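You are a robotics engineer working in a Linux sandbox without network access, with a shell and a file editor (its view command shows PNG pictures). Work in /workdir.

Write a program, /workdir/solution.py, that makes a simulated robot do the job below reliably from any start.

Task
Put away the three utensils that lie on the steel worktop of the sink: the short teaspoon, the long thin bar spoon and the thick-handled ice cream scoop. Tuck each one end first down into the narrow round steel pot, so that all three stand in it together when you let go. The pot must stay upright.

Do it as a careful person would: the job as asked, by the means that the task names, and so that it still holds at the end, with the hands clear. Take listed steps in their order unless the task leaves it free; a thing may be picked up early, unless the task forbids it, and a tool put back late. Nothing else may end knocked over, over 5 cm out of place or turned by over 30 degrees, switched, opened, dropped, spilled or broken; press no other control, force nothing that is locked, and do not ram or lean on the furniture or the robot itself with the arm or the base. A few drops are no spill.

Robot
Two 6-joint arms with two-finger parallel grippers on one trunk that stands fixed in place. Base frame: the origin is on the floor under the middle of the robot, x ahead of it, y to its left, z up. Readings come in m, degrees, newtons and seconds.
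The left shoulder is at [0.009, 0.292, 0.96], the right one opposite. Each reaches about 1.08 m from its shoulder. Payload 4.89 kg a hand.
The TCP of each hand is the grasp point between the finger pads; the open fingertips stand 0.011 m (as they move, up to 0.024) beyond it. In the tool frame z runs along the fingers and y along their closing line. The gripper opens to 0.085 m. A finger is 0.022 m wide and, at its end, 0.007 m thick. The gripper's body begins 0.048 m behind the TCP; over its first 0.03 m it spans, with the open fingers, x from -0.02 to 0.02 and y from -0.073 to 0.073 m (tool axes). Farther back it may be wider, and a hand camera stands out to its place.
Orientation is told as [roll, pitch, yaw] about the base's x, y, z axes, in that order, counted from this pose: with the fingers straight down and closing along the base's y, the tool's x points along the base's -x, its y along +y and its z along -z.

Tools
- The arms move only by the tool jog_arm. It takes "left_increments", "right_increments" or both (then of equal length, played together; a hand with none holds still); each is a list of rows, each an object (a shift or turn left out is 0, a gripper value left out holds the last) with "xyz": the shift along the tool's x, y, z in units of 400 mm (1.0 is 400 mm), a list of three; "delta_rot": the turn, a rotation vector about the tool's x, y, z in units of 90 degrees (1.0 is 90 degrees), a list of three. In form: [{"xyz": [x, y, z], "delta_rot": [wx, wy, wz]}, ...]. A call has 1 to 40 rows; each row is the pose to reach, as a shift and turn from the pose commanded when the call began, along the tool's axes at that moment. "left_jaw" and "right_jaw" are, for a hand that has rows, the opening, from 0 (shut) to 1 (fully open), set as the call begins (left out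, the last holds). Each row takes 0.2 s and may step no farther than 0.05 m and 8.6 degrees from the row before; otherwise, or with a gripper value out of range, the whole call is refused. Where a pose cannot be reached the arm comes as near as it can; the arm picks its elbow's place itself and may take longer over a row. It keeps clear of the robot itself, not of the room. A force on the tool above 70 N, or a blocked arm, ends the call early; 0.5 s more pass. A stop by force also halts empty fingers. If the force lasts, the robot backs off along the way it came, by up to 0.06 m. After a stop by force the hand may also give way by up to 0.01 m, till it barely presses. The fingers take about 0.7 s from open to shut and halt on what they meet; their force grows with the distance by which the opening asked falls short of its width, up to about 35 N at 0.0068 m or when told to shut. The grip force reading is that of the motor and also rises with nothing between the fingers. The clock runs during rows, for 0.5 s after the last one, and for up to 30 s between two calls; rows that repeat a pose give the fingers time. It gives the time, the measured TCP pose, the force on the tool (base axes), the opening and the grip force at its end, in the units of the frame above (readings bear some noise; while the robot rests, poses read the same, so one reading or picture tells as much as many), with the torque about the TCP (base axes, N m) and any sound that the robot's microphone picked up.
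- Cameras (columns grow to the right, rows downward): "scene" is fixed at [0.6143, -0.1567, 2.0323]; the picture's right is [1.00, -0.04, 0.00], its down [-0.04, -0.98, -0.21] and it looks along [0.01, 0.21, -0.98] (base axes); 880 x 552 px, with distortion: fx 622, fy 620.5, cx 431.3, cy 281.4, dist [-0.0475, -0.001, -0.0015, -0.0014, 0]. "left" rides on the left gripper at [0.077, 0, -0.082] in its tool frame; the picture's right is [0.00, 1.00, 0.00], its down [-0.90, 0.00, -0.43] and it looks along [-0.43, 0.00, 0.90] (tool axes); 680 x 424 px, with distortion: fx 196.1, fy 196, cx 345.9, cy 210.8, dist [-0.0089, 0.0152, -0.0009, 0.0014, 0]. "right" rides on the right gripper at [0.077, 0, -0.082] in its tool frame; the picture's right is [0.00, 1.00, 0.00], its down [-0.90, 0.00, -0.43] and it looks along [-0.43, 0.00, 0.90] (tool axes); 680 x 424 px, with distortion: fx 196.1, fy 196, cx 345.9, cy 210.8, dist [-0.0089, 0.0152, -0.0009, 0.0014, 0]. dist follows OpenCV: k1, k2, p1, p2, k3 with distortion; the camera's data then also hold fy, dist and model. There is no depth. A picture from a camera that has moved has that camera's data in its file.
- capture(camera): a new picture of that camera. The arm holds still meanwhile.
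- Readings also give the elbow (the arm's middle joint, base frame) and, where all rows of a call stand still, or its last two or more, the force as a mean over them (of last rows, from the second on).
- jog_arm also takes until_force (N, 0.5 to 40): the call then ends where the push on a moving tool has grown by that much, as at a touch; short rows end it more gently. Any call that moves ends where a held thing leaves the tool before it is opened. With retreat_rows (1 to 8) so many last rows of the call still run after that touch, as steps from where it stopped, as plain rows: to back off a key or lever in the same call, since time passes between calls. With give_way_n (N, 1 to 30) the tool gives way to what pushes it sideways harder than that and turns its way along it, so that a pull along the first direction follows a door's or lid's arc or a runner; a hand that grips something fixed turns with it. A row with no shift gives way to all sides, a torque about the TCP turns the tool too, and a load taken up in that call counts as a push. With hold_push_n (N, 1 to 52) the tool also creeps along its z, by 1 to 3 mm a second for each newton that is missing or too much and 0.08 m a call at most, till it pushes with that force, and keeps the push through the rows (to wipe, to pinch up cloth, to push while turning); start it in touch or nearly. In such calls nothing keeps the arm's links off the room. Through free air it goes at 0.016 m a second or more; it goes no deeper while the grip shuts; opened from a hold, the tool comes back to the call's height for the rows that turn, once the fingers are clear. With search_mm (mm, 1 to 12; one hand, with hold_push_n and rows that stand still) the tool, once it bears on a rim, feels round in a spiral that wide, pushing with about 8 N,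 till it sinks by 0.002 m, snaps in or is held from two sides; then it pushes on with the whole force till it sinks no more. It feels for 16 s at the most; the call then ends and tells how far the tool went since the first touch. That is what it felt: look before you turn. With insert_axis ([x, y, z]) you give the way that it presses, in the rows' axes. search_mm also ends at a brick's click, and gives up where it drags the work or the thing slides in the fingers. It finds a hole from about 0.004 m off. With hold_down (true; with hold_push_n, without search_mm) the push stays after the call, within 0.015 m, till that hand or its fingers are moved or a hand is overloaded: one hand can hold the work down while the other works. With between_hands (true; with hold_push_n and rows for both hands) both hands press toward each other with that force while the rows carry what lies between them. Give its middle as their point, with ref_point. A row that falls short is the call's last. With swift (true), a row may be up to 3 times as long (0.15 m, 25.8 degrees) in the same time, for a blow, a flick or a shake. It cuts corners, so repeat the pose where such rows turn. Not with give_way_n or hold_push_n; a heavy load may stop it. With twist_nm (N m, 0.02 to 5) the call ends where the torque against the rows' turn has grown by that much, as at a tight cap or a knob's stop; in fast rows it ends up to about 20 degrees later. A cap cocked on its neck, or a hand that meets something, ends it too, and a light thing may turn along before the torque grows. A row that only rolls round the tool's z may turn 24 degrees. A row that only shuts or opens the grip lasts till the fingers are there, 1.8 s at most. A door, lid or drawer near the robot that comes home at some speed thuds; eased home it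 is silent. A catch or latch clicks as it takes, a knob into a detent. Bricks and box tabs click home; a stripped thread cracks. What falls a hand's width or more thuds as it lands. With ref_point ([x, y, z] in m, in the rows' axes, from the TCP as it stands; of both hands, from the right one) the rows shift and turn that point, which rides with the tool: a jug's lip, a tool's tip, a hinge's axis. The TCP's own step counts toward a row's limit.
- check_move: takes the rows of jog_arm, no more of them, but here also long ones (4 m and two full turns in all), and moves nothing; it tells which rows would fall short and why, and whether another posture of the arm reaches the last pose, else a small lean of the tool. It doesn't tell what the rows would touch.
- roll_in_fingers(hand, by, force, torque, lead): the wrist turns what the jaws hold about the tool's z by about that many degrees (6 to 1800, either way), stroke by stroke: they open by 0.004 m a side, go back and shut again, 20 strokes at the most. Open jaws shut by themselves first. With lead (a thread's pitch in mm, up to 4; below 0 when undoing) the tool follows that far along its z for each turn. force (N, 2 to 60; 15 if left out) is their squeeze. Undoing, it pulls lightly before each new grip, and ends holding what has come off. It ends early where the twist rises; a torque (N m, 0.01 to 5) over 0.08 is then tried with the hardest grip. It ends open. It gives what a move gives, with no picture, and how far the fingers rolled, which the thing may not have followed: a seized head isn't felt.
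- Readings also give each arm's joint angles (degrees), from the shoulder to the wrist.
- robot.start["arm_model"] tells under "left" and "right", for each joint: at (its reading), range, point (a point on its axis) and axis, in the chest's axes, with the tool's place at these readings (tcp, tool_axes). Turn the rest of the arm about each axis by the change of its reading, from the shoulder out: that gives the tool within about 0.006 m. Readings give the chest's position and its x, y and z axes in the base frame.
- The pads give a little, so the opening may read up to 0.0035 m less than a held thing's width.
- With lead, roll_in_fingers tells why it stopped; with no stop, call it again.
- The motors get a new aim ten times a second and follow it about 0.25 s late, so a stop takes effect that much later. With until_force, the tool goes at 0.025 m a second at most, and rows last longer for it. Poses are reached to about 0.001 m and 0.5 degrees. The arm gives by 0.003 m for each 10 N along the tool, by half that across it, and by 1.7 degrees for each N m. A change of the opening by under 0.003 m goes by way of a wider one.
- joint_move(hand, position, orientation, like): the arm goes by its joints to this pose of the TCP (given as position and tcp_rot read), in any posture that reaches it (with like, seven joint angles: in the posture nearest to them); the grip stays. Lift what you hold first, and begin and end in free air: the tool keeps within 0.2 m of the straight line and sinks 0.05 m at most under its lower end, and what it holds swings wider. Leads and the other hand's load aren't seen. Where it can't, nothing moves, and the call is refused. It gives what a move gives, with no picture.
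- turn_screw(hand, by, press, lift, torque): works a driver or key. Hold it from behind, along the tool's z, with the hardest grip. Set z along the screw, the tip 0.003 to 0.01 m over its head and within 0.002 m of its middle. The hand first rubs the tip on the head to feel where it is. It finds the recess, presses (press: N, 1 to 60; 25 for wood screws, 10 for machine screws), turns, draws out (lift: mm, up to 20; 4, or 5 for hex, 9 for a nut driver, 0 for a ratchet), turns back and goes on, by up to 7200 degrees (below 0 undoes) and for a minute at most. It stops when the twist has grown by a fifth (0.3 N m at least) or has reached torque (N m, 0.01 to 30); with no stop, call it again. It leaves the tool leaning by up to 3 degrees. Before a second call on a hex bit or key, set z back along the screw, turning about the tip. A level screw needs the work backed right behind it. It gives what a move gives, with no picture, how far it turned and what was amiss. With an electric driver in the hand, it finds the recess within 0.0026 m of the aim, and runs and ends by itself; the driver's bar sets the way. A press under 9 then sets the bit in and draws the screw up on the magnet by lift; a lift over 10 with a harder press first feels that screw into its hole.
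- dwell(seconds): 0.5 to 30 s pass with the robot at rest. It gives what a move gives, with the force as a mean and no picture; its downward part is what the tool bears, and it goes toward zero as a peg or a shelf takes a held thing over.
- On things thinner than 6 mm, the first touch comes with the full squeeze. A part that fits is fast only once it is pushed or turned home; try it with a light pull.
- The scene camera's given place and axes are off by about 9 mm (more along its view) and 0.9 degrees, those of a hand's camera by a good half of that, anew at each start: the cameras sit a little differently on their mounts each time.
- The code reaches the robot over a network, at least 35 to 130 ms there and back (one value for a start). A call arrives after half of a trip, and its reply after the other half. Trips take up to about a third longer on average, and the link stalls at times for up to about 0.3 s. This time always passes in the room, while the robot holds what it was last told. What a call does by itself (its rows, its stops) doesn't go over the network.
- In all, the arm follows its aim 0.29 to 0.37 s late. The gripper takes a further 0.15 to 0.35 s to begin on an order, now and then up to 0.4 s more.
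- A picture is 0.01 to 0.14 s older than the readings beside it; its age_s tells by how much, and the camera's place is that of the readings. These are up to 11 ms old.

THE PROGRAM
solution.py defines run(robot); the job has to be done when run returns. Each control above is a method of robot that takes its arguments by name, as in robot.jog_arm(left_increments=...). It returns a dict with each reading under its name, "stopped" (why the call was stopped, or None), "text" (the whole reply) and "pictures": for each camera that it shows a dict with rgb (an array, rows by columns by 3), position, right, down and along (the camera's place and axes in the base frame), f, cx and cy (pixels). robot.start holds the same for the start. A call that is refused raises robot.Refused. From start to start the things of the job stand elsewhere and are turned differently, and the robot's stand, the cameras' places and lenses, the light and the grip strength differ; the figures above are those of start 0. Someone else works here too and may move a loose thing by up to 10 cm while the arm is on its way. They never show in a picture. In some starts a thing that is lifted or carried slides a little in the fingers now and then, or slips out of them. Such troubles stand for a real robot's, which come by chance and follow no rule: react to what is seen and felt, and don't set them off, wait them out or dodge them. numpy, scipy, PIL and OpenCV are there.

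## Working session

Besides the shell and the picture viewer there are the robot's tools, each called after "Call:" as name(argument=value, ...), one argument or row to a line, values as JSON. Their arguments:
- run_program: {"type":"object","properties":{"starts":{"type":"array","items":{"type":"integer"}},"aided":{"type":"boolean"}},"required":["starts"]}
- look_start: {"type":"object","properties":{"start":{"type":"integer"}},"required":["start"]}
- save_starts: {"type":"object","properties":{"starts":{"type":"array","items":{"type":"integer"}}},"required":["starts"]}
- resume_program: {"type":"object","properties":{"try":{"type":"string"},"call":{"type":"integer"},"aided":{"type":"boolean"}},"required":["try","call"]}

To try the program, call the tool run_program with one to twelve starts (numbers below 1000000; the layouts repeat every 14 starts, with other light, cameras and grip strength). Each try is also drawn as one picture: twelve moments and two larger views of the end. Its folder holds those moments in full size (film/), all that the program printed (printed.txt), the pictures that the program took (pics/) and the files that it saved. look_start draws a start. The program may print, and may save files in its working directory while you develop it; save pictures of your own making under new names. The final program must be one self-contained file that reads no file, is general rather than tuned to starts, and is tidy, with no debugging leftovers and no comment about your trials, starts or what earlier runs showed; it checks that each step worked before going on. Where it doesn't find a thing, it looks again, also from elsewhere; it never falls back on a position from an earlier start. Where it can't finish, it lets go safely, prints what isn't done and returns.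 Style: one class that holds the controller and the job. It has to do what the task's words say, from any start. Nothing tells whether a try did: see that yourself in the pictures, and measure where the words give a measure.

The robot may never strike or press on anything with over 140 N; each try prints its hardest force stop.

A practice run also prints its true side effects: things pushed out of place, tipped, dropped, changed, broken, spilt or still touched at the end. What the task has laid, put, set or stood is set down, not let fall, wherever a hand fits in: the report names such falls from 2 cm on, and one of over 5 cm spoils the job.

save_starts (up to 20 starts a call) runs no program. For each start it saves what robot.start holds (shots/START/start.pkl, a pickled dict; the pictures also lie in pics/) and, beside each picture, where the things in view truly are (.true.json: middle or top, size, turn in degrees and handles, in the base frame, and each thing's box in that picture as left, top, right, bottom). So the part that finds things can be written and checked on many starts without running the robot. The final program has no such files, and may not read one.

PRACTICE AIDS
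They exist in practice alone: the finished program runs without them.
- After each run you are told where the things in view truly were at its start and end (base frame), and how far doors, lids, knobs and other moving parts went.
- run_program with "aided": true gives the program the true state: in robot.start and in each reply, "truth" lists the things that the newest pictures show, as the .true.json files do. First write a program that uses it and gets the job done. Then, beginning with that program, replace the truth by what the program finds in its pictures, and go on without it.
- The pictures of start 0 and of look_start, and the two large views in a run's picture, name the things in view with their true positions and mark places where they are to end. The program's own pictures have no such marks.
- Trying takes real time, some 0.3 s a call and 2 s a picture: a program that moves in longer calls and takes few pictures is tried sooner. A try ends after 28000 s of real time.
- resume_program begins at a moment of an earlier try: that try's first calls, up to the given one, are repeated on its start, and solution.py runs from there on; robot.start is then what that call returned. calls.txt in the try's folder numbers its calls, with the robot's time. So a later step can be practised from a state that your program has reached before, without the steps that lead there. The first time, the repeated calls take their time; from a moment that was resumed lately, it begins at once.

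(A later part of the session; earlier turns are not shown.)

```bash
cd /workdir/dev; cat p0_head.py p1_shapes.py
```

```text
"""Stands a teaspoon, an ice cream scoop and a bar spoon in a steel pot, handle first."""
import itertools
from contextlib import suppress
from types import SimpleNamespace as Record

import cv2
import numpy as np
from scipy.ndimage import maximum_filter
from scipy.sparse.csgraph import shortest_path
from scipy.spatial.distance import cdist
from scipy.spatial.transform import Rotation

EX, EY, EZ = np.eye(3)
DEG = np.pi / 180
FINGERS_DOWN = np.diag([-1.0, 1.0, -1.0])
HANDS = ("left", "right")
OTHER = {"left": "right", "right": "left"}
HAND_CAMERA = np.array([0.077, 0, -0.082])
FULL_GAP = 0.085
PLAY = 0.02  # what the fingers open beyond a thing's width

WORKTOP = 0.91
BACK_WALL = 1.19
WORK_CENTRE, WORK_REACH = np.array([0.84, 0.08, WORKTOP]), (0.30, 0.52)  # where things are sought
WORK_AREA = [(0.71, -0.22, WORKTOP), (0.95, 0.33, WORKTOP)]  # corners, well within the worktop's edges
TAP_ZONE = (np.array([1.12, 0.74, 0.0]), 0.2, 1.3)  # an upright cylinder that the arms stay out of
BOTTLE_RADIUS, BOTTLE_HEIGHT = 0.085, 0.29
POT_RADIUS, POT_BORE, POT_HEIGHT, POT_FLOOR = 0.036, 0.034, 0.1, 0.004


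# ---------------------------------------------------------------- geometry
# A pose is a 4 x 4 matrix; the functions here also take stacks of them.

def unit(v):
    return v / np.maximum(np.linalg.norm(v, axis=-1, keepdims=True), 1e-9)


def dot(u, v):
    return (u * v).sum(-1)


def heading(angle):
    angle = np.asarray(angle, float)
    return np.stack([np.cos(angle), np.sin(angle), 0 * angle], -1)


def azimuth(v):
    return np.arctan2(v[..., 1], v[..., 0])


def pose(position=(0, 0, 0), axes=np.eye(3)):
    position, axes = np.asarray(position, float), np.asarray(axes, float)
    T = np.zeros(np.broadcast_shapes(position.shape[:-1], axes.shape[:-2]) + (4, 4))
    T[..., :3, :3], T[..., :3, 3], T[..., 3, 3] = axes, position, 1
    return T


def turned(vector, about=(0, 0, 0)):
    """The turn by a rotation vector about a point."""
    vector, about = np.asarray(vector, float), np.asarray(about, float)
    R = Rotation.from_rotvec(vector.reshape(-1, 3)).as_matrix().reshape(vector.shape + (3,))
    return pose(about - (R @ about[..., None])[..., 0], R)


def axes_from(x, z):
    """Axes with this x, and z as near to the given one as can be."""
    x, z = np.broadcast_arrays(unit(x), z)
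    y = unit(np.cross(z, x))
    return np.stack([x, y, np.cross(x, y)], -1)


def place(T):
    return T[..., :3, 3]


def carry(T, points):
    """Points (n, 3) of the frame T in the frame that T is given in."""
    return points @ np.swapaxes(T[..., :3, :3], -1, -2) + T[..., None, :3, 3]


def flat_distance(p, q):
    return np.linalg.norm((p - q)[..., :2], axis=-1)


def lying(x, y, yaw):
    """The pose of a thing that rests on the worktop."""
    x, y, yaw = np.broadcast_arrays(x, y, yaw)
    return pose(np.stack([x, y, 0 * x + WORKTOP], -1), axes_from(heading(yaw), EZ))


def laid_flat(T):
    return lying(*place(T)[:2], azimuth(T[:3, 0]))


def grid(*values):
    return np.array(list(itertools.product(*values)), float)


# ---------------------------------------------------------------- shapes
# A utensil's frame: origin under its middle as it lies, x toward the bowl, z up. An outline is a
# set of short strokes; each end of one is (x, y, z, ahead, aside), the last two being offsets at
# right angles to the line of sight, which give the contour of a round part from any side.

def strokes(corners, step):
    corners = np.array(corners, float)
    flat = corners[:, :3] + np.pad(corners[:, 3:], ((0, 0), (0, 1)))
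    run = np.r_[0, np.cumsum(np.linalg.norm(np.diff(flat, axis=0), axis=1))]
    marks = np.linspace(0, run[-1], max(1, round(run[-1] / step)) + 1)
    points = np.stack([np.interp(marks, run, column) for column in corners.T], -1)
    return np.stack([points[:-1], points[1:]], 1)


def mirrored(half):
    return np.concatenate([half, half[:, ::-1] * [1, -1, 1, 1, -1]])


def flat_part(profile_mm, step=0.003):
    """From rows of (x, half width, height)."""
    return mirrored(strokes(np.pad(np.array(profile_mm) / 1000, ((0, 0), (0, 2))), step))


def round_part(profile_mm, height_mm, step=0.003, domed=False):
    """From rows of (x, radius); a dome closes it at the first row."""
    x, radius = profile_mm[0]
    dome = [(x, 0, height_mm, -radius * np.cos(t), radius * np.sin(t)) for t in np.linspace(0, 1.3, 5 * domed)]
    side = [(x, 0, height_mm, 0, radius) for x, radius in profile_mm]
    return mirrored(strokes(np.array(dome + side) / 1000, step))


def circle(x_mm, radius_mm, height_mm):
    angles = np.linspace(np.pi, 0, 25)
    return flat_part([(x_mm + radius_mm * np.cos(t), radius_mm * np.sin(t), height_mm) for t in angles])


def widened(outline, by):
    run = unit(np.diff(outline[..., :2] + outline[..., 3:], axis=1))
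    return outline + by * np.pad(run[..., ::-1] * [-1, 1], ((0, 0), (0, 0), (3, 0)))


def shape(name, parts, weights=(1,), halo=(0.006, 0.009, 0.012, 0.015)):
    """An outline in parts that are judged one by one, with a halo where no such edges should run.

    Strokes on the axis stand for a twisted rod, which glitters.
    """
    thing = Record(name=name, outline=np.concatenate(parts), weights=np.array(weights) / sum(weights),
                   part=np.concatenate([[i] * len(part) for i, part in enumerate(parts)]))
    thing.twisted = ~thing.outline[..., [1, 4]].any((1, 2))
    thing.halo = Record(outline=np.concatenate([widened(thing.outline, by) for by in halo]), weights=thing.weights,
                        part=np.tile(thing.part, len(halo)), twisted=np.tile(thing.twisted, len(halo)))
    return thing


def utensil(thing, balls_mm, side_balls_mm=(), **handling):
    """Adds a chain of balls (x, height, radius) that fill the thing, with pairs (x, y, height, radius)
    beside it where it is wide and flat, and its spine: a frame at its foot, the first of the balls."""
    corners = np.array(balls_mm) / 1000
    x = np.linspace(corners[0, 0], corners[-1, 0], round((corners[-1, 0] - corners[0, 0]) / 0.007) + 1)
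    chain = np.stack([x, 0 * x, *(np.interp(x, corners[:, 0], corners[:, i]) for i in (1, 2))], -1)
    beside = np.reshape(side_balls_mm, (-1, 4)) / 1000
    balls = np.vstack([chain, beside, beside * [1, -1, 1, 1]])
    thing.balls, thing.radii, thing.ends = balls[:, :3], balls[:, 3], chain[[0, -1], :3]
    thing.spine = pose(thing.balls[0], axes_from(thing.balls[14] - thing.balls[0], EZ))
    vars(thing).update(handling)
    return thing


# Handling. grips: (x, height, width) of the places to hold it by on its way into the pot; other_grips:
# further ones that do for shifting it; tilts, rolls: how far the hand may lean along and across it;
# release: the opening that sets it free in the pot; sink: how far it may slide down between the
# opening fingers, being too short to reach the pot's floor while they stay above the rim.
TEASPOON = utensil(
    shape("teaspoon",
          [flat_part([(24.7, 3.4, 12), (27.6, 7.3, 12), (32.5, 10.7, 12), (39.2, 13.2, 12), (46, 13.9, 12),
                      (53.8, 12.9, 12), (60.6, 10.3, 12), (66.4, 6.3, 12), (69.3, 2.9, 12), (70.3, 0, 12)]),
           flat_part([(-70, 0, 2), (-69, 2.8, 2), (-66, 4.3, 2), (-59, 4.5, 2), (-40, 4.1, 4), (-20, 3.1, 7),
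                      (0, 2.1, 11), (15, 1.7, 13), (22, 2.2, 13)])], (1, 1)),
    [(-66, 2, 4), (-20, 6, 3), (18, 12, 3), (32, 9, 9), (45, 9, 13), (62, 11, 8)],
    grips=[(0.008, 0.012, 0.006)], other_grips=[(-0.025, 0.006, 0.008), (-0.052, 0.002, 0.009)],
    tilts=(20,), rolls=(0,), release=0.038, sink=0.04, shows_at=0.33)
SCOOP = utensil(
    shape("ice cream scoop",
          [circle(70.5, 22.8, 22.5),
           round_part([(-83, 12.2), (-65, 13.1), (-45, 13.4), (-25, 13), (-5, 11), (10, 9.6), (25, 9.2),
                       (45, 9.2)], 13, domed=True)], (1, 1), halo=(0.012, 0.015, 0.018, 0.021)),
    [(-83, 13, 12), (-40, 13, 13), (15, 13, 9), (42, 13, 9), (71, 14, 26), (79, 16, 19)],
    grips=[(0.028, 0.013, 0.0185)],
    other_grips=[(0.0, 0.013, 0.022), (-0.03, 0.013, 0.026), (-0.058, 0.013, 0.026), (-0.076, 0.013, 0.025)],
    tilts=(12, 20, 4), rolls=(0, -14, 14), release=0.038, sink=0, shows_at=0.4)
BAR_SPOON = utensil(
    shape("bar spoon",
          [flat_part([(105.5, 3, 5), (106, 8, 5), (112, 10.8, 5), (122, 12, 5), (131, 10.5, 5), (139, 6.3, 5),
                      (145, 0, 5)]),
           round_part([(-120, 2.2), (103, 2.2)], 3.5, step=0.004),
           flat_part([(-145, 0, 3.5), (-144, 4, 3.5), (-141, 6.7, 3.5), (-136, 7.5, 3.5), (-129, 6, 3.5),
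                      (-122, 2.5, 3.5)]),
           strokes([(-0.12, 0, 0.0035, 0, 0), (0.103, 0, 0.0035, 0, 0)], 0.002)], (1.5, 2, 0.7, 0)),
    [(-141, 3.5, 4), (-120, 3.5, 2.5), (100, 3.5, 2.5), (112, 4, 10), (124, 4, 12), (139, 4, 6)],
    [(-137, 3.7, 3.5, 3.8)],
    grips=[(0.055, 0.0035, 0.004), (0.02, 0.0035, 0.004)],
    other_grips=[(-0.02, 0.0035, 0.004), (-0.06, 0.0035, 0.004), (0.085, 0.0035, 0.004)],
    tilts=(0,), rolls=(0,), release=0.03, sink=0, shows_at=0.3)
UTENSILS = (SCOOP, BAR_SPOON, TEASPOON)  # in the order in which they go in
POT = shape("pot", [np.concatenate([circle(0, radius, 100) for radius in (33.7, 33.7, 36.1)])],
            halo=(-0.015, -0.012, -0.009, -0.006, 0.006, 0.009))
POT.balls, POT.radii, POT.ends = np.outer((0.02, 0.045, 0.07, 0.095), EZ), np.full(4, 0.04), np.zeros((1, 3))


def pad_outline():
    """The edges of the two open finger pads that a hand's camera sees, in the tool frame."""
    near, far, inner, outer, tip, bevel, root = 0.0115, -0.0115, 0.0426, 0.0477, 0.011, 0.006, -0.026
    edges = [((near, inner, bevel), (near, inner, root)), ((near, outer, bevel), (near, outer, root)),
             ((far, inner, bevel), (far, inner, root)), ((0.6 * near, inner, tip), (0.6 * far, inner, tip)),
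             ((near, inner, root), (far, inner, root)), ((near, inner, root), (near, outer, root))]
    return mirrored(np.concatenate([strokes(np.pad(edge, ((0, 0), (0, 2))), 0.0015) for edge in edges]))


PADS = shape("finger pads", [pad_outline()])


def standing(thing, foot, along, facing):
    """The pose of a utensil with its handle's end at foot and its upper side turned toward facing."""
    return pose(foot, axes_from(along, facing)) @ np.linalg.inv(thing.spine)


def leaning(thing, pot, v):
    """Poses of a utensil that leans in the pot, which stands at the place pot.

    v holds the heading of its lean; the angles by which its foot is off the opposite side and it is
    rolled; and how far its foot and its stem are off the wall, and its foot off the floor.
    """
    lean, skew, roll, foot_in, stem_in, raised = v.T[:, :, None]
    foot = (pot - (POT_BORE - thing.radii[0] - foot_in) * heading((lean + skew)[:, 0])
            + (POT_FLOOR + thing.radii[0] + raised) * EZ)
    stem = pot + (POT_BORE - min(thing.radii[14], 0.008) - stem_in) * heading(lean[:, 0]) + POT_HEIGHT * EZ
    return standing(thing, foot, stem - foot, -heading((lean + roll)[:, 0]))


def fall_zone(thing, pot):
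    """The centres and radii of balls that cover a utensil in the pot, whichever way it leans."""
    centres = carry(leaning(thing, pot, np.outer(np.arange(0, 360, 15) * DEG, np.eye(6)[0])), thing.balls[::3])
    return centres.reshape(-1, 3), np.tile(thing.radii[::3], len(centres))
```

```bash
cd /workdir/dev; cat p2_vision.py
```

```text
# ---------------------------------------------------------------- vision
# Polished steel has no colour or brightness of its own, so things are found by the directions
# of the edges along their outlines.

def blurred(image, blur):
    return cv2.GaussianBlur(image, (0, 0), blur)


def edge_field(rgb, blur):
    """Per pixel the edge's doubled angle as a vector, long on a crisp edge of any contrast, and how it glitters."""
    light = blurred(np.log(rgb.astype(np.float32).mean(-1) + 20), blur)
    gx, gy = (cv2.Scharr(light, -1, dx, 1 - dx, scale=1 / 32) for dx in (1, 0))
    energy, spots = gx * gx + gy * gy, (light - blurred(light, 2.5 * blur)) ** 2
    scale = 0.5 * energy + 0.7 * blurred(energy, 2.5 * blur) + (0.014 / blur) ** 2
    glitter = spots / (0.5 * spots + 0.7 * blurred(spots, 5 * blur) + 0.014 ** 2) + energy / scale - 0.6
    return np.dstack([(gx * gx - gy * gy) / scale, 2 * gx * gy / scale, glitter])


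def make_view(picture):
    axes = np.stack([picture[k] for k in ("right", "down", "along")], -1)
    rgb = np.asarray(picture["rgb"], np.uint8)
    edges = edge_field(rgb, 0.8)
    return Record(pose=pose(picture["position"], Rotation.from_matrix(axes).as_matrix()), rgb=rgb,
                  focal=np.array([picture["f"], picture.get("fy", picture["f"])]),
                  centre=np.array([picture["cx"], picture["cy"]]), dist=picture.get("dist", np.zeros(5)),
                  clear=np.ones(rgb.shape[:2], np.float32), pot=None,
                  edges=edges, soft_edges=blurred(edges, 1.5))


def project(view, points):
    d = (points - place(view.pose)) @ view.pose[:3, :3]
    x, y = (np.clip(d[..., i] / np.maximum(d[..., 2], 1e-3), -2, 2) for i in (0, 1))
    k1, k2, p1, p2, k3 = view.dist
    r2 = x * x + y * y
    k = 1 + r2 * (k1 + r2 * (k2 + r2 * k3))
    return view.centre + view.focal * np.stack([x * k + 2 * p1 * x * y + p2 * (r2 + 2 * x * x),
                                                y * k + p1 * (r2 + 2 * y * y) + 2 * p2 * x * y], -1)


def sample(image, pixels):
    """Values at pixels (rows, columns, 2); 0 outside the picture."""
    return cv2.remap(image, pixels.astype(np.float32), None, cv2.INTER_LINEAR)


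def contour(thing, T, eye):
    """The outline's strokes (poses, strokes, 2, 3) of a thing at the poses T, as seen from eye."""
    ends = thing.outline.reshape(-1, 5)
    points = carry(T, ends[:, :3])
    if ends[:, 3:].any():
        sight = unit(points - eye)
        aside = unit(np.cross(T[:, None, :3, 0], sight))
        points = points + ends[:, 3:4] * np.cross(sight, aside) + ends[:, 4:5] * aside
    return points.reshape(len(T), -1, 2, 3)


def doubled(run):
    """What edge_field shows on an edge that runs this way."""
    x, y = np.moveaxis(unit(run), -1, 0)
    return np.stack([y * y - x * x, -2 * x * y], -1)


def behind_wall(points, eye, pot):
    """Which points in the pot its wall hides from eye."""
    rim = WORKTOP + POT_HEIGHT
    through = eye + (points - eye) * (rim - eye[2]) / np.minimum(points[..., 2:] - eye[2], -1e-3)
    return (points[..., 2] < rim) & (flat_distance(through, pot) > POT_BORE - 0.003)


def probe(view, thing, T, soft):
    """For each of the poses T and each stroke: how well it shows, whether it is in view, and its length in pixels."""
    points = contour(thing, T, place(view.pose))
    ends = project(view, points)
    middle, run = ends.mean(2), ends[:, :, 1] - ends[:, :, 0]
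    clear = sample(view.clear, middle)
    if view.pot is not None:
        clear = clear * ~behind_wall(points[:, :, 0], place(view.pose), view.pot)
    field = sample(view.soft_edges if soft else view.edges, middle)
    found = dot(field[..., :2], doubled(run))
    found = np.where(thing.twisted, 0.8 * (field[..., 2] - found), found)
    return np.maximum(found, -0.3), clear, np.linalg.norm(run, axis=-1)


def match(view, thing, T, soft=False):
    """How well each part's outline shows at each of the poses T, and how much of it is in view."""
    found, clear, _ = probe(view, thing, T, soft)
    share = np.eye(len(thing.weights))[thing.part]
    share /= share.sum(0)
    return (found * clear) @ share, clear @ share


def evidence(views, thing, T, soft=False):
    """How many pixels of the outline show, and how many are in view: (2, views, poses)."""
    counts = []
    for view in views:
        found, clear, length = probe(view, thing, T, soft)
        weight = clear * np.minimum(length * (1 + thing.twisted), 5)
        counts.append((dot(found, weight), weight.sum(1)))
    return np.swapaxes(counts, 0, 1)


def joint_merit(thing, found, seen):
    """A mean over the parts in view that is low where any one of them is missing, or little is in view."""
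    weights = thing.weights * np.minimum(seen + 1e-6, 0.5) / 0.5
    mean = np.exp(dot(np.log(np.maximum(found / np.maximum(seen, 0.15), 0.03)), weights) / weights.sum(-1))
    return mean * np.minimum(1, 0.15 + 1.2 * seen @ thing.weights)


def climb(merit, start, spread, rounds=5, draws=150):
    """Seeks the best parameters near start by drawing ever closer around the best so far."""
    rng = np.random.default_rng(0)
    best = mean = np.array(start, float)
    root = np.diag(np.array(spread, float))
    for _ in range(rounds):
        tries = np.vstack([best, mean, mean + rng.standard_normal((draws, len(best))) @ root])
        elite = tries[np.argsort(-merit(tries))[:draws // 10]]
        best, mean = elite[0], elite.mean(0)
        root = np.linalg.cholesky(np.atleast_2d(np.cov(elite.T)) + 0.15 * root.T @ root).T
    return best


def refine(merit, start, spread):
    """Fits parameters to pictures, first to blurred edges and then to sharp ones."""
    best = climb(lambda tries: merit(tries, True), start, spread, 4)
    return climb(lambda tries: merit(tries, False), best, np.array(spread) / 3, 5, 100)


def fit(view, thing, poses_of, start, spread, prior):
    """Fits a pose to one view; its score is how well all parts stand out from the clutter round them."""
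    def merit(tries, soft):
        return match(view, thing, poses_of(tries), soft)[0] @ thing.weights - 0.004 * ((tries / prior) ** 2).sum(1)

    best = refine(merit, start, spread)
    T = poses_of(best[None])
    (found,), (seen,) = match(view, thing, T)
    (clutter,), (around,) = match(view, thing.halo, T)
    found = found - seen * np.maximum(clutter, 0) / np.maximum(around, 0.3)
    return Record(values=best, pose=T[0], score=joint_merit(thing, found, seen))


def fit_in_space(views, weights, thing, poses_of, tries, spread, oddness, count):
    """Fits a pose to several views from the best few distinct tries, so as to account for the most edges.

    oddness tells for parameters how many pixels of outline it takes to make them credible.
    """
    def merit(values, soft):
        shown, seen = weights @ evidence(views, thing, poses_of(values), soft)
        return shown - (0.15 if soft else 0.25) * seen - oddness(values)

    merits, ends, fits = merit(tries, True), carry(poses_of(tries), thing.ends), []
    for _ in range(count):
        fits.append(refine(merit, tries[merits.argmax()], spread))
        merits[np.linalg.norm(ends - ends[merits.argmax()], axis=-1).max(1) < 0.012] = -np.inf
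    best = fits[merit(np.array(fits), False).argmax()]
    T = poses_of(best[None])
    shown, seen = evidence(views, thing, T)[..., 0]
    clutter, around = evidence(views, thing.halo, T)[..., 0]
    shown -= seen * np.maximum(clutter, 0) / (around + 1)
    return Record(values=best, pose=T[0], score=shown.sum() / (seen.sum() + 40), scores=shown / (seen + 40))


def top_view(view, centre, reach, height, step):
    """The pixels of a square of the level plane at this height, and the places that they show."""
    x, y = np.meshgrid(*(centre[i] + np.arange(-reach[i], reach[i], step) for i in (0, 1)))
    places = np.dstack([x, y, np.full_like(x, height)])
    return project(view, places), places


def fit_lying(view, thing, T):
    """Fits a thing at rest on the worktop near the pose T; it may seem a little nearer or farther than it is."""
    sight = carry(T, thing.outline[:, 0, :3]).mean(0) - place(view.pose)

    def poses_of(v):
        return pose(v[:, 3:] * sight) @ lying(*(v[:, :3] + [*place(T)[:2], azimuth(T[:3, 0])]).T)

    found = fit(view, thing, poses_of, np.zeros(4), [0.002, 0.002, 0.014, 0.01], [1, 1, 9, 0.008])
    found.pose = poses_of(found.values[None] * [1, 1, thing is not POT, 0])[0]
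    return found


def search(view, thing, centre, reach, count=6):
    """The best fits of a thing at rest on the worktop within reach (x, y) of centre, best first.

    Its bowl (the pot's rim) is sought all over a top view; the handle is then tried all round each find.
    """
    step, half = 0.002, 20
    bowl = Record(outline=thing.outline[thing.part == 0])
    middle = bowl.outline[..., :3].mean((0, 1))
    height = WORKTOP + middle[2]
    pixels, places = top_view(view, centre, np.add(reach, half * step + middle[0]), height, step / 2)
    clear = cv2.erode(sample(view.clear, pixels), np.ones((5, 5)))
    field = blurred(edge_field(sample(view.rgb, pixels), 1.1)[..., :2] * clear[..., None], 1.3)[::2, ::2]
    places = places[::2, ::2][half:-half, half:-half]
    answers = []
    for yaw in np.arange(0, 360, 360 if thing is POT or thing is SCOOP else 20) * DEG:
        ends = (bowl.outline[..., :3] - middle) @ turned(yaw * EZ)[:2, :3].T
        cell = np.rint(ends.mean(1) / step).astype(int) + half
        stencil = np.zeros((2 * half + 1, 2 * half + 1, 2), np.float32)
        np.add.at(stencil, (cell[:, 1], cell[:, 0]), doubled(ends[:, 1] - ends[:, 0]))
        answers.append(cv2.matchTemplate(field, stencil, cv2.TM_CCORR))
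    straight = np.linalg.norm(blurred(field, 7), axis=-1)[half:-half, half:-half]
    answer = np.max(answers, 0) / len(bowl.outline) - 0.8 * straight
    peaks = np.argwhere(answer == maximum_filter(answer, 4))
    yaws = np.arange(0, 360, 360 if thing is POT else 1.5) * DEG
    guesses = []
    for i, j in peaks[np.argsort(-answer[tuple(peaks.T)])[:15 * count]]:
        T = lying(*places[i, j, :2], yaws) @ pose(-middle[0] * EX)
        merit = joint_merit(thing, *match(view, thing, T, soft=True))
        for k in (merit.argmax(), (merit * (np.cos(yaws - yaws[merit.argmax()]) < 0.9)).argmax())[:len(yaws)]:
            if np.all(np.abs(place(T[k]) - [centre, WORK_CENTRE])[:, :2] < [reach, WORK_REACH]):
                guesses.append((merit[k], T[k]))
    guesses.sort(key=lambda guess: -guess[0])
    return sorted((fit_lying(view, thing, T) for _, T in guesses[:count]), key=lambda found: -found.score)


def fit_standing(views, thing, T, pot):
    """The best fit of a utensil that was left at the pose T in the pot, which stands at the place pot."""
    def oddness(v):
        turns = v[:, 0] - azimuth(T[:3, 0]), v[:, 0] + v[:, 2] - azimuth(-T[:3, 2])
        return (8 * (1 - np.cos(turns)).sum(0) + 2 * v[:, 1] ** 2
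                + ((v[:, 3:] / np.where(v[:, 3:] > 0, 0.006 + thing.sink / 4, 0.002)) ** 2).sum(1))

    propped = np.arange(0, thing.sink + 0.001, 0.014)  # a short one may rest on the others
    tries = grid(np.arange(0, 360, 6) * DEG, np.arange(-100, 101, 25) * DEG, np.arange(0, 360, 45) * DEG,
                 [0], propped, propped[:2])
    spread = [0.06, 0.2, 0.3, 0.003, 0.003, 0.003]
    return fit_in_space(views, np.ones(len(views)), thing, lambda v: leaning(thing, pot, v), tries, spread, oddness, 6)


def orange_votes(view, places):
    """For places on the worktop, how well a spray bottle there would account for the orange in view."""
    hue, saturation, value = np.moveaxis(cv2.cvtColor(view.rgb, cv2.COLOR_RGB2HSV), -1, 0)
    orange = cv2.morphologyEx(((hue < 22) & (saturation > 165) & (value > 110)).astype(np.uint8),
                              cv2.MORPH_OPEN, np.ones((2, 2)))
    away = cv2.distanceTransform(1 - orange, cv2.DIST_L2, 3)
    votes = 0
    for height in (0.06, 0.22):
        points = places + height * EZ
        pixels = project(view, points)
        depth = (points - place(view.pose)) @ view.pose[:3, 2]
        miss = sample(np.minimum(away, 500), pixels) * depth / view.focal[0]
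        votes = votes + np.exp(-(miss / 0.04) ** 2) * (sample(np.ones_like(away), pixels) > 0.99) * (depth > 0.05)
    return votes


def cover(view, centres, radii):
    """Marks what these balls hide."""
    depths = (centres - place(view.pose)) @ view.pose[:3, 2]
    for pixel, depth, radius in zip(project(view, centres), depths, np.broadcast_to(radii, len(centres))):
        if depth > 0.03:
            cv2.circle(view.clear, tuple(np.rint(pixel).astype(int).tolist()), int(radius * view.focal[0] / depth) + 2, 0, -1)


def cover_fingers(view, tool, gap):
    """Marks what a hand hides from its own camera."""
    tip, half = fingertips(gap), gap / 2
    pad = grid((-0.012, 0.012), (half - 0.001, half + 0.011), (tip + 0.001, tip - 0.04))
    linkage = np.vstack([pad[1::2], [(0.012, 0.075, -0.035), (0.02, 0.075, -0.075), (0.02, 0.012, -0.075)]])
    palm = grid((-0.04, 0.04), (-0.04, 0.04), (-0.08,)).tolist() + grid((-0.02, 0.02), (-0.02, 0.02), (-0.05,)).tolist()
    for corners in (pad, pad * [1, -1, 1], linkage, linkage * [1, -1, 1], np.array(palm)):
        cv2.fillConvexPoly(view.clear, cv2.convexHull(np.rint(project(view, carry(tool, corners))).astype(np.int32)), 0)


def camera_mount(view, tool):
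    """The true pose of a hand's camera in the tool frame, from where it sees the open finger pads."""
    given = np.linalg.inv(tool) @ view.pose

    def poses_of(v):
        return view.pose @ np.linalg.inv(given @ pose(v[:, :3]) @ turned(v[:, 3:]))

    across = np.arange(-0.012, 0.013, 0.002)
    tries = grid(across, across, np.arange(-0.021, 0.022, 0.003), [0], [0], [0])
    start = tries[match(view, PADS, poses_of(tries), soft=True)[0][:, 0].argmax()]
    found = fit(view, PADS, poses_of, start, [0.001] * 3 + [0.004] * 3, np.array([0.004, 0.004, 0.007] + [0.007] * 3))
    return np.linalg.inv(found.pose) @ view.pose if match(view, PADS, found.pose[None])[0].item() > 0.5 else given


def fit_held(views, thing, T, tool, gap):
    """Fits a utensil that was taken at the pose T between the fingers, and may since have slid or swung.

    The first view is from the side. The second, by the hand's own camera, counts less: it looks along the swing.
    """
    pinch = (fingertips(gap) - 0.008) * EZ
    usual = np.array([0.003, 0.001, 0.002, 0.03, 0.008, 0.15])

    def poses_of(v):
        slid = pose(v[:, :3]) @ turned(v[:, 3:4] * EY + v[:, 4:5] * EZ, pinch)
        return tool @ slid @ np.linalg.inv(tool) @ T @ thing.spine @ turned(v[:, 5:] * EX) @ np.linalg.inv(thing.spine)

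    def oddness(v):
        return 3 * np.log1p((v / usual) ** 2).sum(1) + ((v / usual) ** 2) @ [0.8, 4, 10, 0.1, 2, 0.3]

    tries = grid(np.arange(-0.02, 0.021, 0.004), [0], (0, 0.002), np.arange(-30, 31, 0.5) * DEG, [0], [0])
    spread = [0.002, 0.001, 0.001, 0.012, 0.006, 0.15]
    return fit_in_space(views, np.array([1, 0.25]), thing, poses_of, tries, spread, oddness, 4)
```

```bash
cd /workdir/dev; cat p3_arm.py
```

```text
# ---------------------------------------------------------------- arm and room
# Joints are in radians: swing, shoulder, elbow, wrist tilt, wrist swivel, wrist roll.

def read_arm(start, hand):
    model = start["arm_model"][hand]
    points = np.array(model["point"]) + start["chest position"]
    across, along = np.array(model["axis"][1]), np.array(model["axis"][6])
    limits = np.delete(model["range"], 2, 0) + [5.0, -5.0]
    limits[2, 0], limits[4] = 15, (25, 155)  # well away from a stretched elbow and a flat wrist
    return Record(side=1 if hand == "left" else -1, base=points[0], limits=limits * DEG,
                  offsets=(points[[1, 3, 5]] - points[0]) @ across,
                  upper=np.linalg.norm(np.cross(points[3] - points[1], across)),
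                  fore=np.linalg.norm(np.cross(points[4] - points[3], across)),
                  wrist=np.linalg.norm(np.cross(points[6] - points[5], along)),
                  tool=abs((np.add(model["tcp"], start["chest position"]) - points[5]) @ along))


def joints_for(arm, T):
    """The joints, elbow up, that give these tool poses, and how far they are within their limits."""
    x, z = T[..., :3, 0], T[..., :3, 2]
    hub = place(T) - arm.tool * z - arm.base
    swing = azimuth(hub) - np.arcsin(np.clip(arm.offsets[2] / np.hypot(hub[..., 0], hub[..., 1]), -1, 1))
    out = heading(swing)
    across = np.cross(EZ, out)
    link = unit(np.cross(z, across))
    wrist = hub - arm.wrist * link
    ahead, up = dot(wrist, out), wrist[..., 2]
    elbow = np.arccos(np.clip((ahead ** 2 + up ** 2 - arm.upper ** 2 - arm.fore ** 2)
                              / (2 * arm.upper * arm.fore), -1, 1))
    shoulder = np.arctan2(ahead, up) - np.arctan2(arm.fore * np.sin(elbow), arm.upper + arm.fore * np.cos(elbow))
    q = np.stack([-arm.side * swing, shoulder, elbow, shoulder + elbow + np.arctan2(link[..., 2], dot(link, out)),
                  np.arccos(np.clip(-arm.side * dot(z, across), -1, 1)),
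                  arm.side * np.arctan2(dot(np.cross(link, x), z), -dot(link, x))], -1)
    return q, np.minimum(q - arm.limits[:, 0], arm.limits[:, 1] - q).min(-1)


def posture(arm, q):
    """The tool poses at these joints, with the centres and radii of balls that cover the arm."""
    swing, shoulder, elbow, tilt, swivel, roll = (q[..., i, None] for i in range(6))
    out = heading(-arm.side * swing[..., 0])
    across = np.cross(EZ, out)
    bend = arm.base + arm.upper * (np.sin(shoulder) * out + np.cos(shoulder) * EZ)
    wrist = bend + arm.fore * (np.sin(shoulder + elbow) * out + np.cos(shoulder + elbow) * EZ)
    link = np.cos(tilt - shoulder - elbow) * out + np.sin(tilt - shoulder - elbow) * EZ
    z = np.sin(swivel) * np.cross(across, link) - arm.side * np.cos(swivel) * across
    x = arm.side * np.sin(roll) * np.cross(z, link) - np.cos(roll) * link
    knuckle = wrist + arm.offsets[2] * across
    hub = knuckle + arm.wrist * link
    balls = [(arm.base + t * (bend - arm.base) + arm.offsets[0] * across, 0.07) for t in (0.5, 0.75, 1)]
    balls += [(bend + t * (wrist - bend) + arm.offsets[1] * across, 0.055) for t in np.linspace(0, 1, 7)]
    balls += [(point, 0.05) for point in ((wrist + knuckle) / 2, knuckle - 0.025 * link, (knuckle + hub) / 2,
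                                          hub - 0.025 * z, hub + 0.03 * z)]
    return (pose(hub + arm.tool * z, axes_from(x, z)), np.stack([ball[0] for ball in balls], -2),
            np.array([ball[1] for ball in balls]))


def fingertips(gap):
    """How far the fingertips stand beyond the TCP; they swing on links as they close."""
    return np.sqrt(0.057 ** 2 - (gap / 2 - 0.0055) ** 2) - 0.0328


def hand_balls(gap):
    """Balls (x, y, z, radius) in the tool frame that cover the finger pads, and the rest of the hand."""
    tip, half = fingertips(gap), gap / 2
    pads = [(x, side * (half + 0.005), tip - back, 0.006)
            for x in (-0.006, 0.006) for side in (-1, 1) for back in (0.006, 0.017, 0.028)]
    body = [(0, side * y, z, radius) for side in (-1, 1)
            for y, z, radius in ((half + 0.008, tip - 0.048, 0.018), (0.033 + 0.4 * half, -0.045, 0.02),
                                 (0.052, -0.07, 0.022))]
    body += [(0, 0, -0.08, 0.036), (0, 0, -0.12, 0.043), (0, 0, -0.165, 0.043),
             (0.082, 0, -0.092, 0.032), (0.055, 0, -0.12, 0.026)]
    return np.array(pads), np.array(body)


def arm_balls(arm, T, gap):
    """The centres and radii of balls that cover an arm with its hand at the tool pose T."""
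    _, centres, radii = posture(arm, joints_for(arm, T)[0])
    balls = np.vstack(hand_balls(gap))
    return np.vstack([centres, carry(T, balls[:, :3])]), np.r_[radii, balls[:, 3]]


def distances(points, room):
    """From each point to the nearest obstacle other than the worktop."""
    def past(side, above):
        return np.where((side > 0) & (above > 0), np.hypot(side, above), np.maximum(side, above))

    nearest = BACK_WALL - points[..., 0]
    for centre, radius, top in room.posts:
        nearest = np.minimum(nearest, past(flat_distance(points, centre) - radius, points[..., 2] - top))
    if room.pot is not None:
        wall = np.abs(flat_distance(points, room.pot) - (POT_RADIUS + POT_BORE) / 2) - (POT_RADIUS - POT_BORE) / 2
        nearest = np.minimum(nearest, past(wall, points[..., 2] - WORKTOP - POT_HEIGHT))
    flat = points.reshape(-1, 3).astype(np.float32)
    for centres, radii in room.balls:
        middle = centres.mean(0)
        near = np.linalg.norm(flat - middle, axis=1) < (np.linalg.norm(centres - middle, axis=1) + radii).max() + 0.12
        gaps = np.full(len(flat), np.inf)
        gaps[near] = (cdist(flat[near], centres) - radii).min(1)
        nearest = np.minimum(nearest, gaps.reshape(nearest.shape))
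    return nearest


def clearance(points, radii, room, worktop=True):
    """The least free space around balls (..., n, 3)."""
    free = distances(points, room)
    return ((np.minimum(free, points[..., 2] - WORKTOP) if worktop else free) - radii).min(-1)


def free_space(arm, T, gap, room, load=None, low=False):
    """The room to spare for an arm, its hand and its load at these tool poses, and its joints' slack.

    The load is given as balls in the tool frame. With low, the fingers may come down to the worktop.
    """
    q, slack = joints_for(arm, T)
    _, centres, radii = posture(arm, q)
    pads, body = hand_balls(gap)
    free = [clearance(centres, radii + 0.012, room), clearance(carry(T, body[:, :3]), body[:, 3] + 0.002, room),
            clearance(carry(T, pads[:, :3]), pads[:, 3], room, not low)]
    if load:
        free.append(clearance(carry(T, load[0]), load[1], room))
    return np.min(free, 0), slack


def lack(value, wanted, scale):
    """A cost for falling short of what is wanted."""
    return (np.maximum(wanted - value, 0) / scale) ** 2


def joint_travel(arm, T0, T1):
    return np.abs(joints_for(arm, T0)[0] - joints_for(arm, T1)[0]) @ [1, 1, 0.7, 0.5, 0.5, 0.35]


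def lowest_corner(T, gap):
    """The height of the fingertips' lowest corner."""
    up = T[..., 2, :]
    return (up[..., 3] + fingertips(gap) * up[..., 2]
            - 0.009 * np.abs(up[..., 0]) - (gap / 2 + 0.005) * np.abs(up[..., 1]))


def hold_on(grip, tilt, roll, flipped):
    """A way to hold a lying utensil: the tool's pose in its frame, the fingers just off the worktop.

    The fingers point toward the handle's end by tilt; the camera is on that side unless flipped.
    """
    x, height, width = grip
    axes = (turned(roll * DEG * EX) @ turned(tilt * DEG * EY))[:3, :3] @ FINGERS_DOWN
    tool = pose((x, 0, height), axes * [-1, -1, 1] if flipped else axes)
    lowest = min(lowest_corner(tool, width), lowest_corner(tool, width + PLAY))
    tool = tool @ pose((0.0006 - lowest) / axes[2, 2] * EZ)
    return Record(tool=tool, width=width, kind=(x, tilt, flipped),
                  cost=(tilt / 35) ** 2 + abs(roll) / 8 + lack(x, -0.025, 0.025),
                  deep=(tool @ pose(fingertips(width) * EZ))[2, 3] < 0.7 * height)


def holds_for_pot(thing):
    return [hold_on(*way) for way in itertools.product(thing.grips, thing.tilts, thing.rolls, (False, True))]


def holds_for_shifting(thing):
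    """Leaning fingers reach farther, but pass over what lies low."""
    tilts, rolls = (0, -8, 8, -18, 18, -28, 28, -38, 38), (0, -6, 6, -14, 14, -24, 24)
    ways = itertools.product(thing.grips + thing.other_grips, tilts, rolls, (False, True))
    return [hold for hold in itertools.starmap(hold_on, ways) if hold.deep]


def grasp_cost(arm, T, width, room):
    """The cost of coming down to these tool poses at the worktop and leaving them; infinite if it can't be done."""
    way = np.stack([T, T @ pose(-0.03 * EZ), T @ pose(-0.07 * EZ), pose(0.04 * EZ) @ T])
    free, slack = (v.min(0) for v in free_space(arm, way, width + PLAY, room, low=True))
    return np.where((free > 0) & (slack > 0), lack(free, 0.015, 0.008) + lack(slack, 15 * DEG, 12 * DEG), np.inf)


def way_into_pot(thing, pot, v):
    """Poses (7, n) of a utensil that keeps its lean on the way from the pot's floor up over its mouth.

    v holds (x, y) from the pot's axis of the foot, of the stem at the rim and of the foot where it
    enters, then the heading that the utensil faces and the share of its sink that is used.
    """
    heights = (POT_FLOOR + thing.radii[0] + thing.sink * np.clip(v[:, 7], 0, 1), POT_HEIGHT, POT_HEIGHT + thing.radii[0])
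    foot, stem, entry = (pot + np.insert(v[:, 2 * i:2 * i + 2], 2, z, 1) for i, z in enumerate(heights))
    feet = [foot + share * (entry - foot) for share in np.linspace(0, 1, 5)] + [entry + z * EZ for z in (0.015, 0.04)]
    return standing(thing, np.stack(feet), stem - foot, heading(v[:, 6]))


def plan_insertion(arm, thing, grasp, width, room, guess=None):
    """The best way into the pot for a utensil that has the tool at the pose grasp in its frame.

    It has room to spare. The long ones end much as they will lean by themselves, both to one side.
    The short one ends where it can sink to the floor, even if it first swings under the fingers.
    """
    wall = Record(posts=[], pot=room.pot, balls=[])
    rest = Record(posts=room.posts, pot=None, balls=room.balls)
    padded = Record(posts=room.posts, pot=room.pot, balls=[(centres, radii + 0.004) for centres, radii in room.balls])
    gaps = np.array([0.003, 0.004, 0.005, 0.007, 0.011, 0.011, 0.011])[:, None]
    swings = np.array([0, 0, 0.001, 0.003, 0.005, 0.005, 0.005])[:, None, None]
    floor = WORKTOP + POT_FLOOR + thing.radii[0]

    def judge_utensil(way):
        balls, tool = carry(way, thing.balls), way[0] @ grasp
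        feet = balls[:, :, 0]
        outmost = np.maximum(*(flat_distance(feet + side * swings * tool[:, :3, 2], room.pot) for side in (-1, 1)))
        to_wall = np.minimum(clearance(balls, thing.radii, wall, False), POT_BORE - thing.radii[0] - outmost)
        to_rest = clearance(balls, thing.radii, rest, False)
        cost = (lack(to_wall, gaps, 0.003).max(0) + lack(to_rest, gaps + 0.002, 0.003).max(0)
                + 100 * ((to_wall.min(0) < 0) | (to_rest.min(0) < -0.004)))
        lean = (way[0] @ thing.spine)[:, :2, 0]
        if thing.sink:
            tipping = lean + 0.12 * unit(tool[:, :2, 2])
            return (cost + ((feet[0, :, 2] - floor) / 0.025) ** 2 + dot(tipping, tipping) / 0.1 ** 2
                    + judge_drop(feet[0]) + judge_drop(place(tool)))
        return cost + 5 * (0.55 - np.linalg.norm(lean, axis=1)) + lack(unit(lean) @ room.lean[:2], 0.9, 0.8)

    def judge_drop(top):
        column = top[:, None] - np.outer(np.linspace(0, 1, 8), EZ) * (top[:, 2] - floor)[:, None, None]
        return (lack(clearance(column, thing.radii[0], rest, False), 0.006, 0.004)
                + lack(POT_BORE - thing.radii[0] - flat_distance(top, room.pot), 0.003, 0.003))

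    def judge_arm(way):
        tools = way[[0, 1, 2, 4, 6]] @ grasp
        leaving = tools[0] @ pose(np.outer((0, -0.03, -0.06), EZ))[:, None]
        stages = (tools, width), (tools[:1], (width + thing.release) / 2), (leaving, thing.release)
        free, slack = np.hstack([free_space(arm, T, gap, padded) for T, gap in stages]).min(1)
        cost = lack(free, 0.007, 0.003) + lack(slack, 15 * DEG, 8 * DEG) + lack(tools[0, :, 0, 2], 0.2, 0.4)
        return cost + 100 * ((free < 0.001) | (slack < 0))

    def judge(v):
        way = way_into_pot(thing, room.pot, v)
        return judge_utensil(way) + judge_arm(way)

    starts = [guess]
    if guess is None:
        rng, count = np.random.default_rng(0), 2500
        foot, stem, entry = (heading(rng.uniform(0, 7, count))[:, :2] * rng.uniform(0.1, 1, (count, 1)) ** 0.3
                             * (POT_BORE - thing.radii[0] - 0.003) for _ in range(3))
        tries = np.column_stack([foot, stem, (foot + stem + entry) / 3, rng.uniform(0, 7, count), np.full(count, 0.85)])
        tries = tries[np.argsort(judge_utensil(way_into_pot(thing, room.pot, tries)))[:250]]
        tries = (tries[:, None] + np.outer(np.arange(0, 360, 20) * DEG, np.eye(8)[6])).reshape(-1, 8)
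        tries = tries[joints_for(arm, way_into_pot(thing, room.pot, tries)[0] @ grasp)[1] > 0][:1200]
        starts = tries[np.argsort(judge(tries))[:4]] if len(tries) else []
    ends = [climb(lambda v: -judge(v), start, [0.004] * 6 + [0.2, 0.08], 7, 100) for start in starts]
    cost, values = min(((judge(end[None])[0], end) for end in ends), key=lambda end: end[0], default=(np.inf, None))
    return Record(cost=cost if cost < 100 else np.inf, values=values)


def viewpoints(arm, target):
    """Tool poses from which the hand's camera has target in the free middle of its view."""
    yaw, lean, swerve, distance = grid(np.arange(0, 360, 40) * DEG, np.array([0, 20, 35, 48, 60]) * DEG,
                                       np.arange(-120, 121, 24) * DEG, (0.18, 0.22, 0.27, 0.33, 0.4)).T
    z = np.sin(lean)[:, None] * heading(azimuth(target - arm.base) + swerve) - np.cos(lean)[:, None] * EZ
    axes = axes_from(np.cross(heading(yaw + swerve), z), z)
    return pose(target, axes) @ pose(-np.outer(distance, unit(EZ - 0.15 * EX)) - HAND_CAMERA)


def stride(T, step):
    """The running length of a series of poses, in steps of this many metres or the like in degrees."""
    shift = np.linalg.norm(np.diff(place(T), axis=0), axis=-1) / step
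    turn = Rotation.from_matrix(np.swapaxes(T[:-1, :3, :3], 1, 2) @ T[1:, :3, :3]).magnitude() / DEG
    return np.r_[0, np.cumsum(np.maximum(shift, turn / min(7, 200 * step + 1)) + 1e-6)]


def rows_along(way, step):
    """Poses on a way (a function of shares from 0 to 1), a step apart and closer near its two ends."""
    shares = np.linspace(0, 1, 40)
    lengths = stride(way(shares), step)
    count = int(np.ceil(lengths[-1] + min(lengths[-1], 2.0)))
    pace = np.minimum(1, np.minimum(np.arange(1, count + 1), np.arange(count, 0, -1)) / 3)
    return way(np.interp(np.cumsum(pace) / pace.sum() * lengths[-1], lengths, shares))


def straight(T0, T1):
    turn = Rotation.from_matrix(T0[:3, :3].T @ T1[:3, :3]).as_rotvec()
    return lambda shares: pose(place(T0) + np.outer(shares, place(T1) - place(T0)),
                               T0[:3, :3] @ turned(np.outer(shares, turn))[:, :3, :3])


def swung(arm, T0, T1, point):
    """The way on which the tool turns as the joints have it while a point of its frame goes straight."""
    ends = np.stack([T0, T1])
    (q0, q1), (p0, p1) = joints_for(arm, ends)[0], carry(ends, point[None])[:, 0]
    return lambda shares: pose(p0 + np.outer(shares, p1 - p0),
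                               posture(arm, q0 + np.outer(shares, q1 - q0))[0][:, :3, :3]) @ pose(-point)


def parked(arm):
    return pose((0.38, 0.45 * arm.side, 1.25), FINGERS_DOWN)


def plan_route(arm, start, goal, gap, room, load, known):
    """The legs of a short way between two tool poses that keeps well clear of everything, or None.

    It may pass through the known poses, besides some above and behind its two ends.
    """
    point = load[0].mean(0) if load else np.zeros(3)
    stops = [start, goal, parked(arm), *known]
    for T in (start, goal):
        inward = unit((arm.base - place(T)) * [1, 1, 0])
        stops += [pose(up * EZ + back * inward) @ T for up, back in ((0.05, 0), (0.13, 0.03), (0.25, 0.1), (0.06, 0.15))]
        stops.append(T @ pose(-0.08 * EZ))
    free, slack = free_space(arm, np.stack([start, goal]), gap, room, load)
    needed = np.r_[np.minimum(free - 0.003, 0.008), np.full(len(stops) - 2, 0.008)]
    least_slack = min(slack[0], 0) - 4 * DEG
    costs = np.zeros((len(stops), len(stops)))
    for i, j in itertools.combinations(range(len(stops)), 2):
        way = swung(arm, stops[i], stops[j], point)
        T = way(np.linspace(0, 1, 3 + int(stride(way(np.linspace(0, 1, 6)), 0.015)[-1])))
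        free, slack = free_space(arm, T, gap, room, load)
        smooth = np.abs(np.diff(joints_for(arm, T)[0], axis=0)).max() < 25 * DEG
        if smooth and slack.min() > least_slack and free.min() > min(needed[i], needed[j]):
            risk = lack(free, 0.05, 0.015) + (lack(carry(T, point[None])[:, 0, 0], 0.72, 0.04) if load else 0)
            costs[i, j] = 4 + stride(T, 0.015)[-1] * (1 + risk.mean())
    before = shortest_path(costs, directed=False, indices=0, return_predecessors=True)[1]
    legs, last = [], 1
    while before[last] >= 0:
        legs.insert(0, swung(arm, stops[before[last]], stops[last], point))
        last = before[last]
    return legs or None
```

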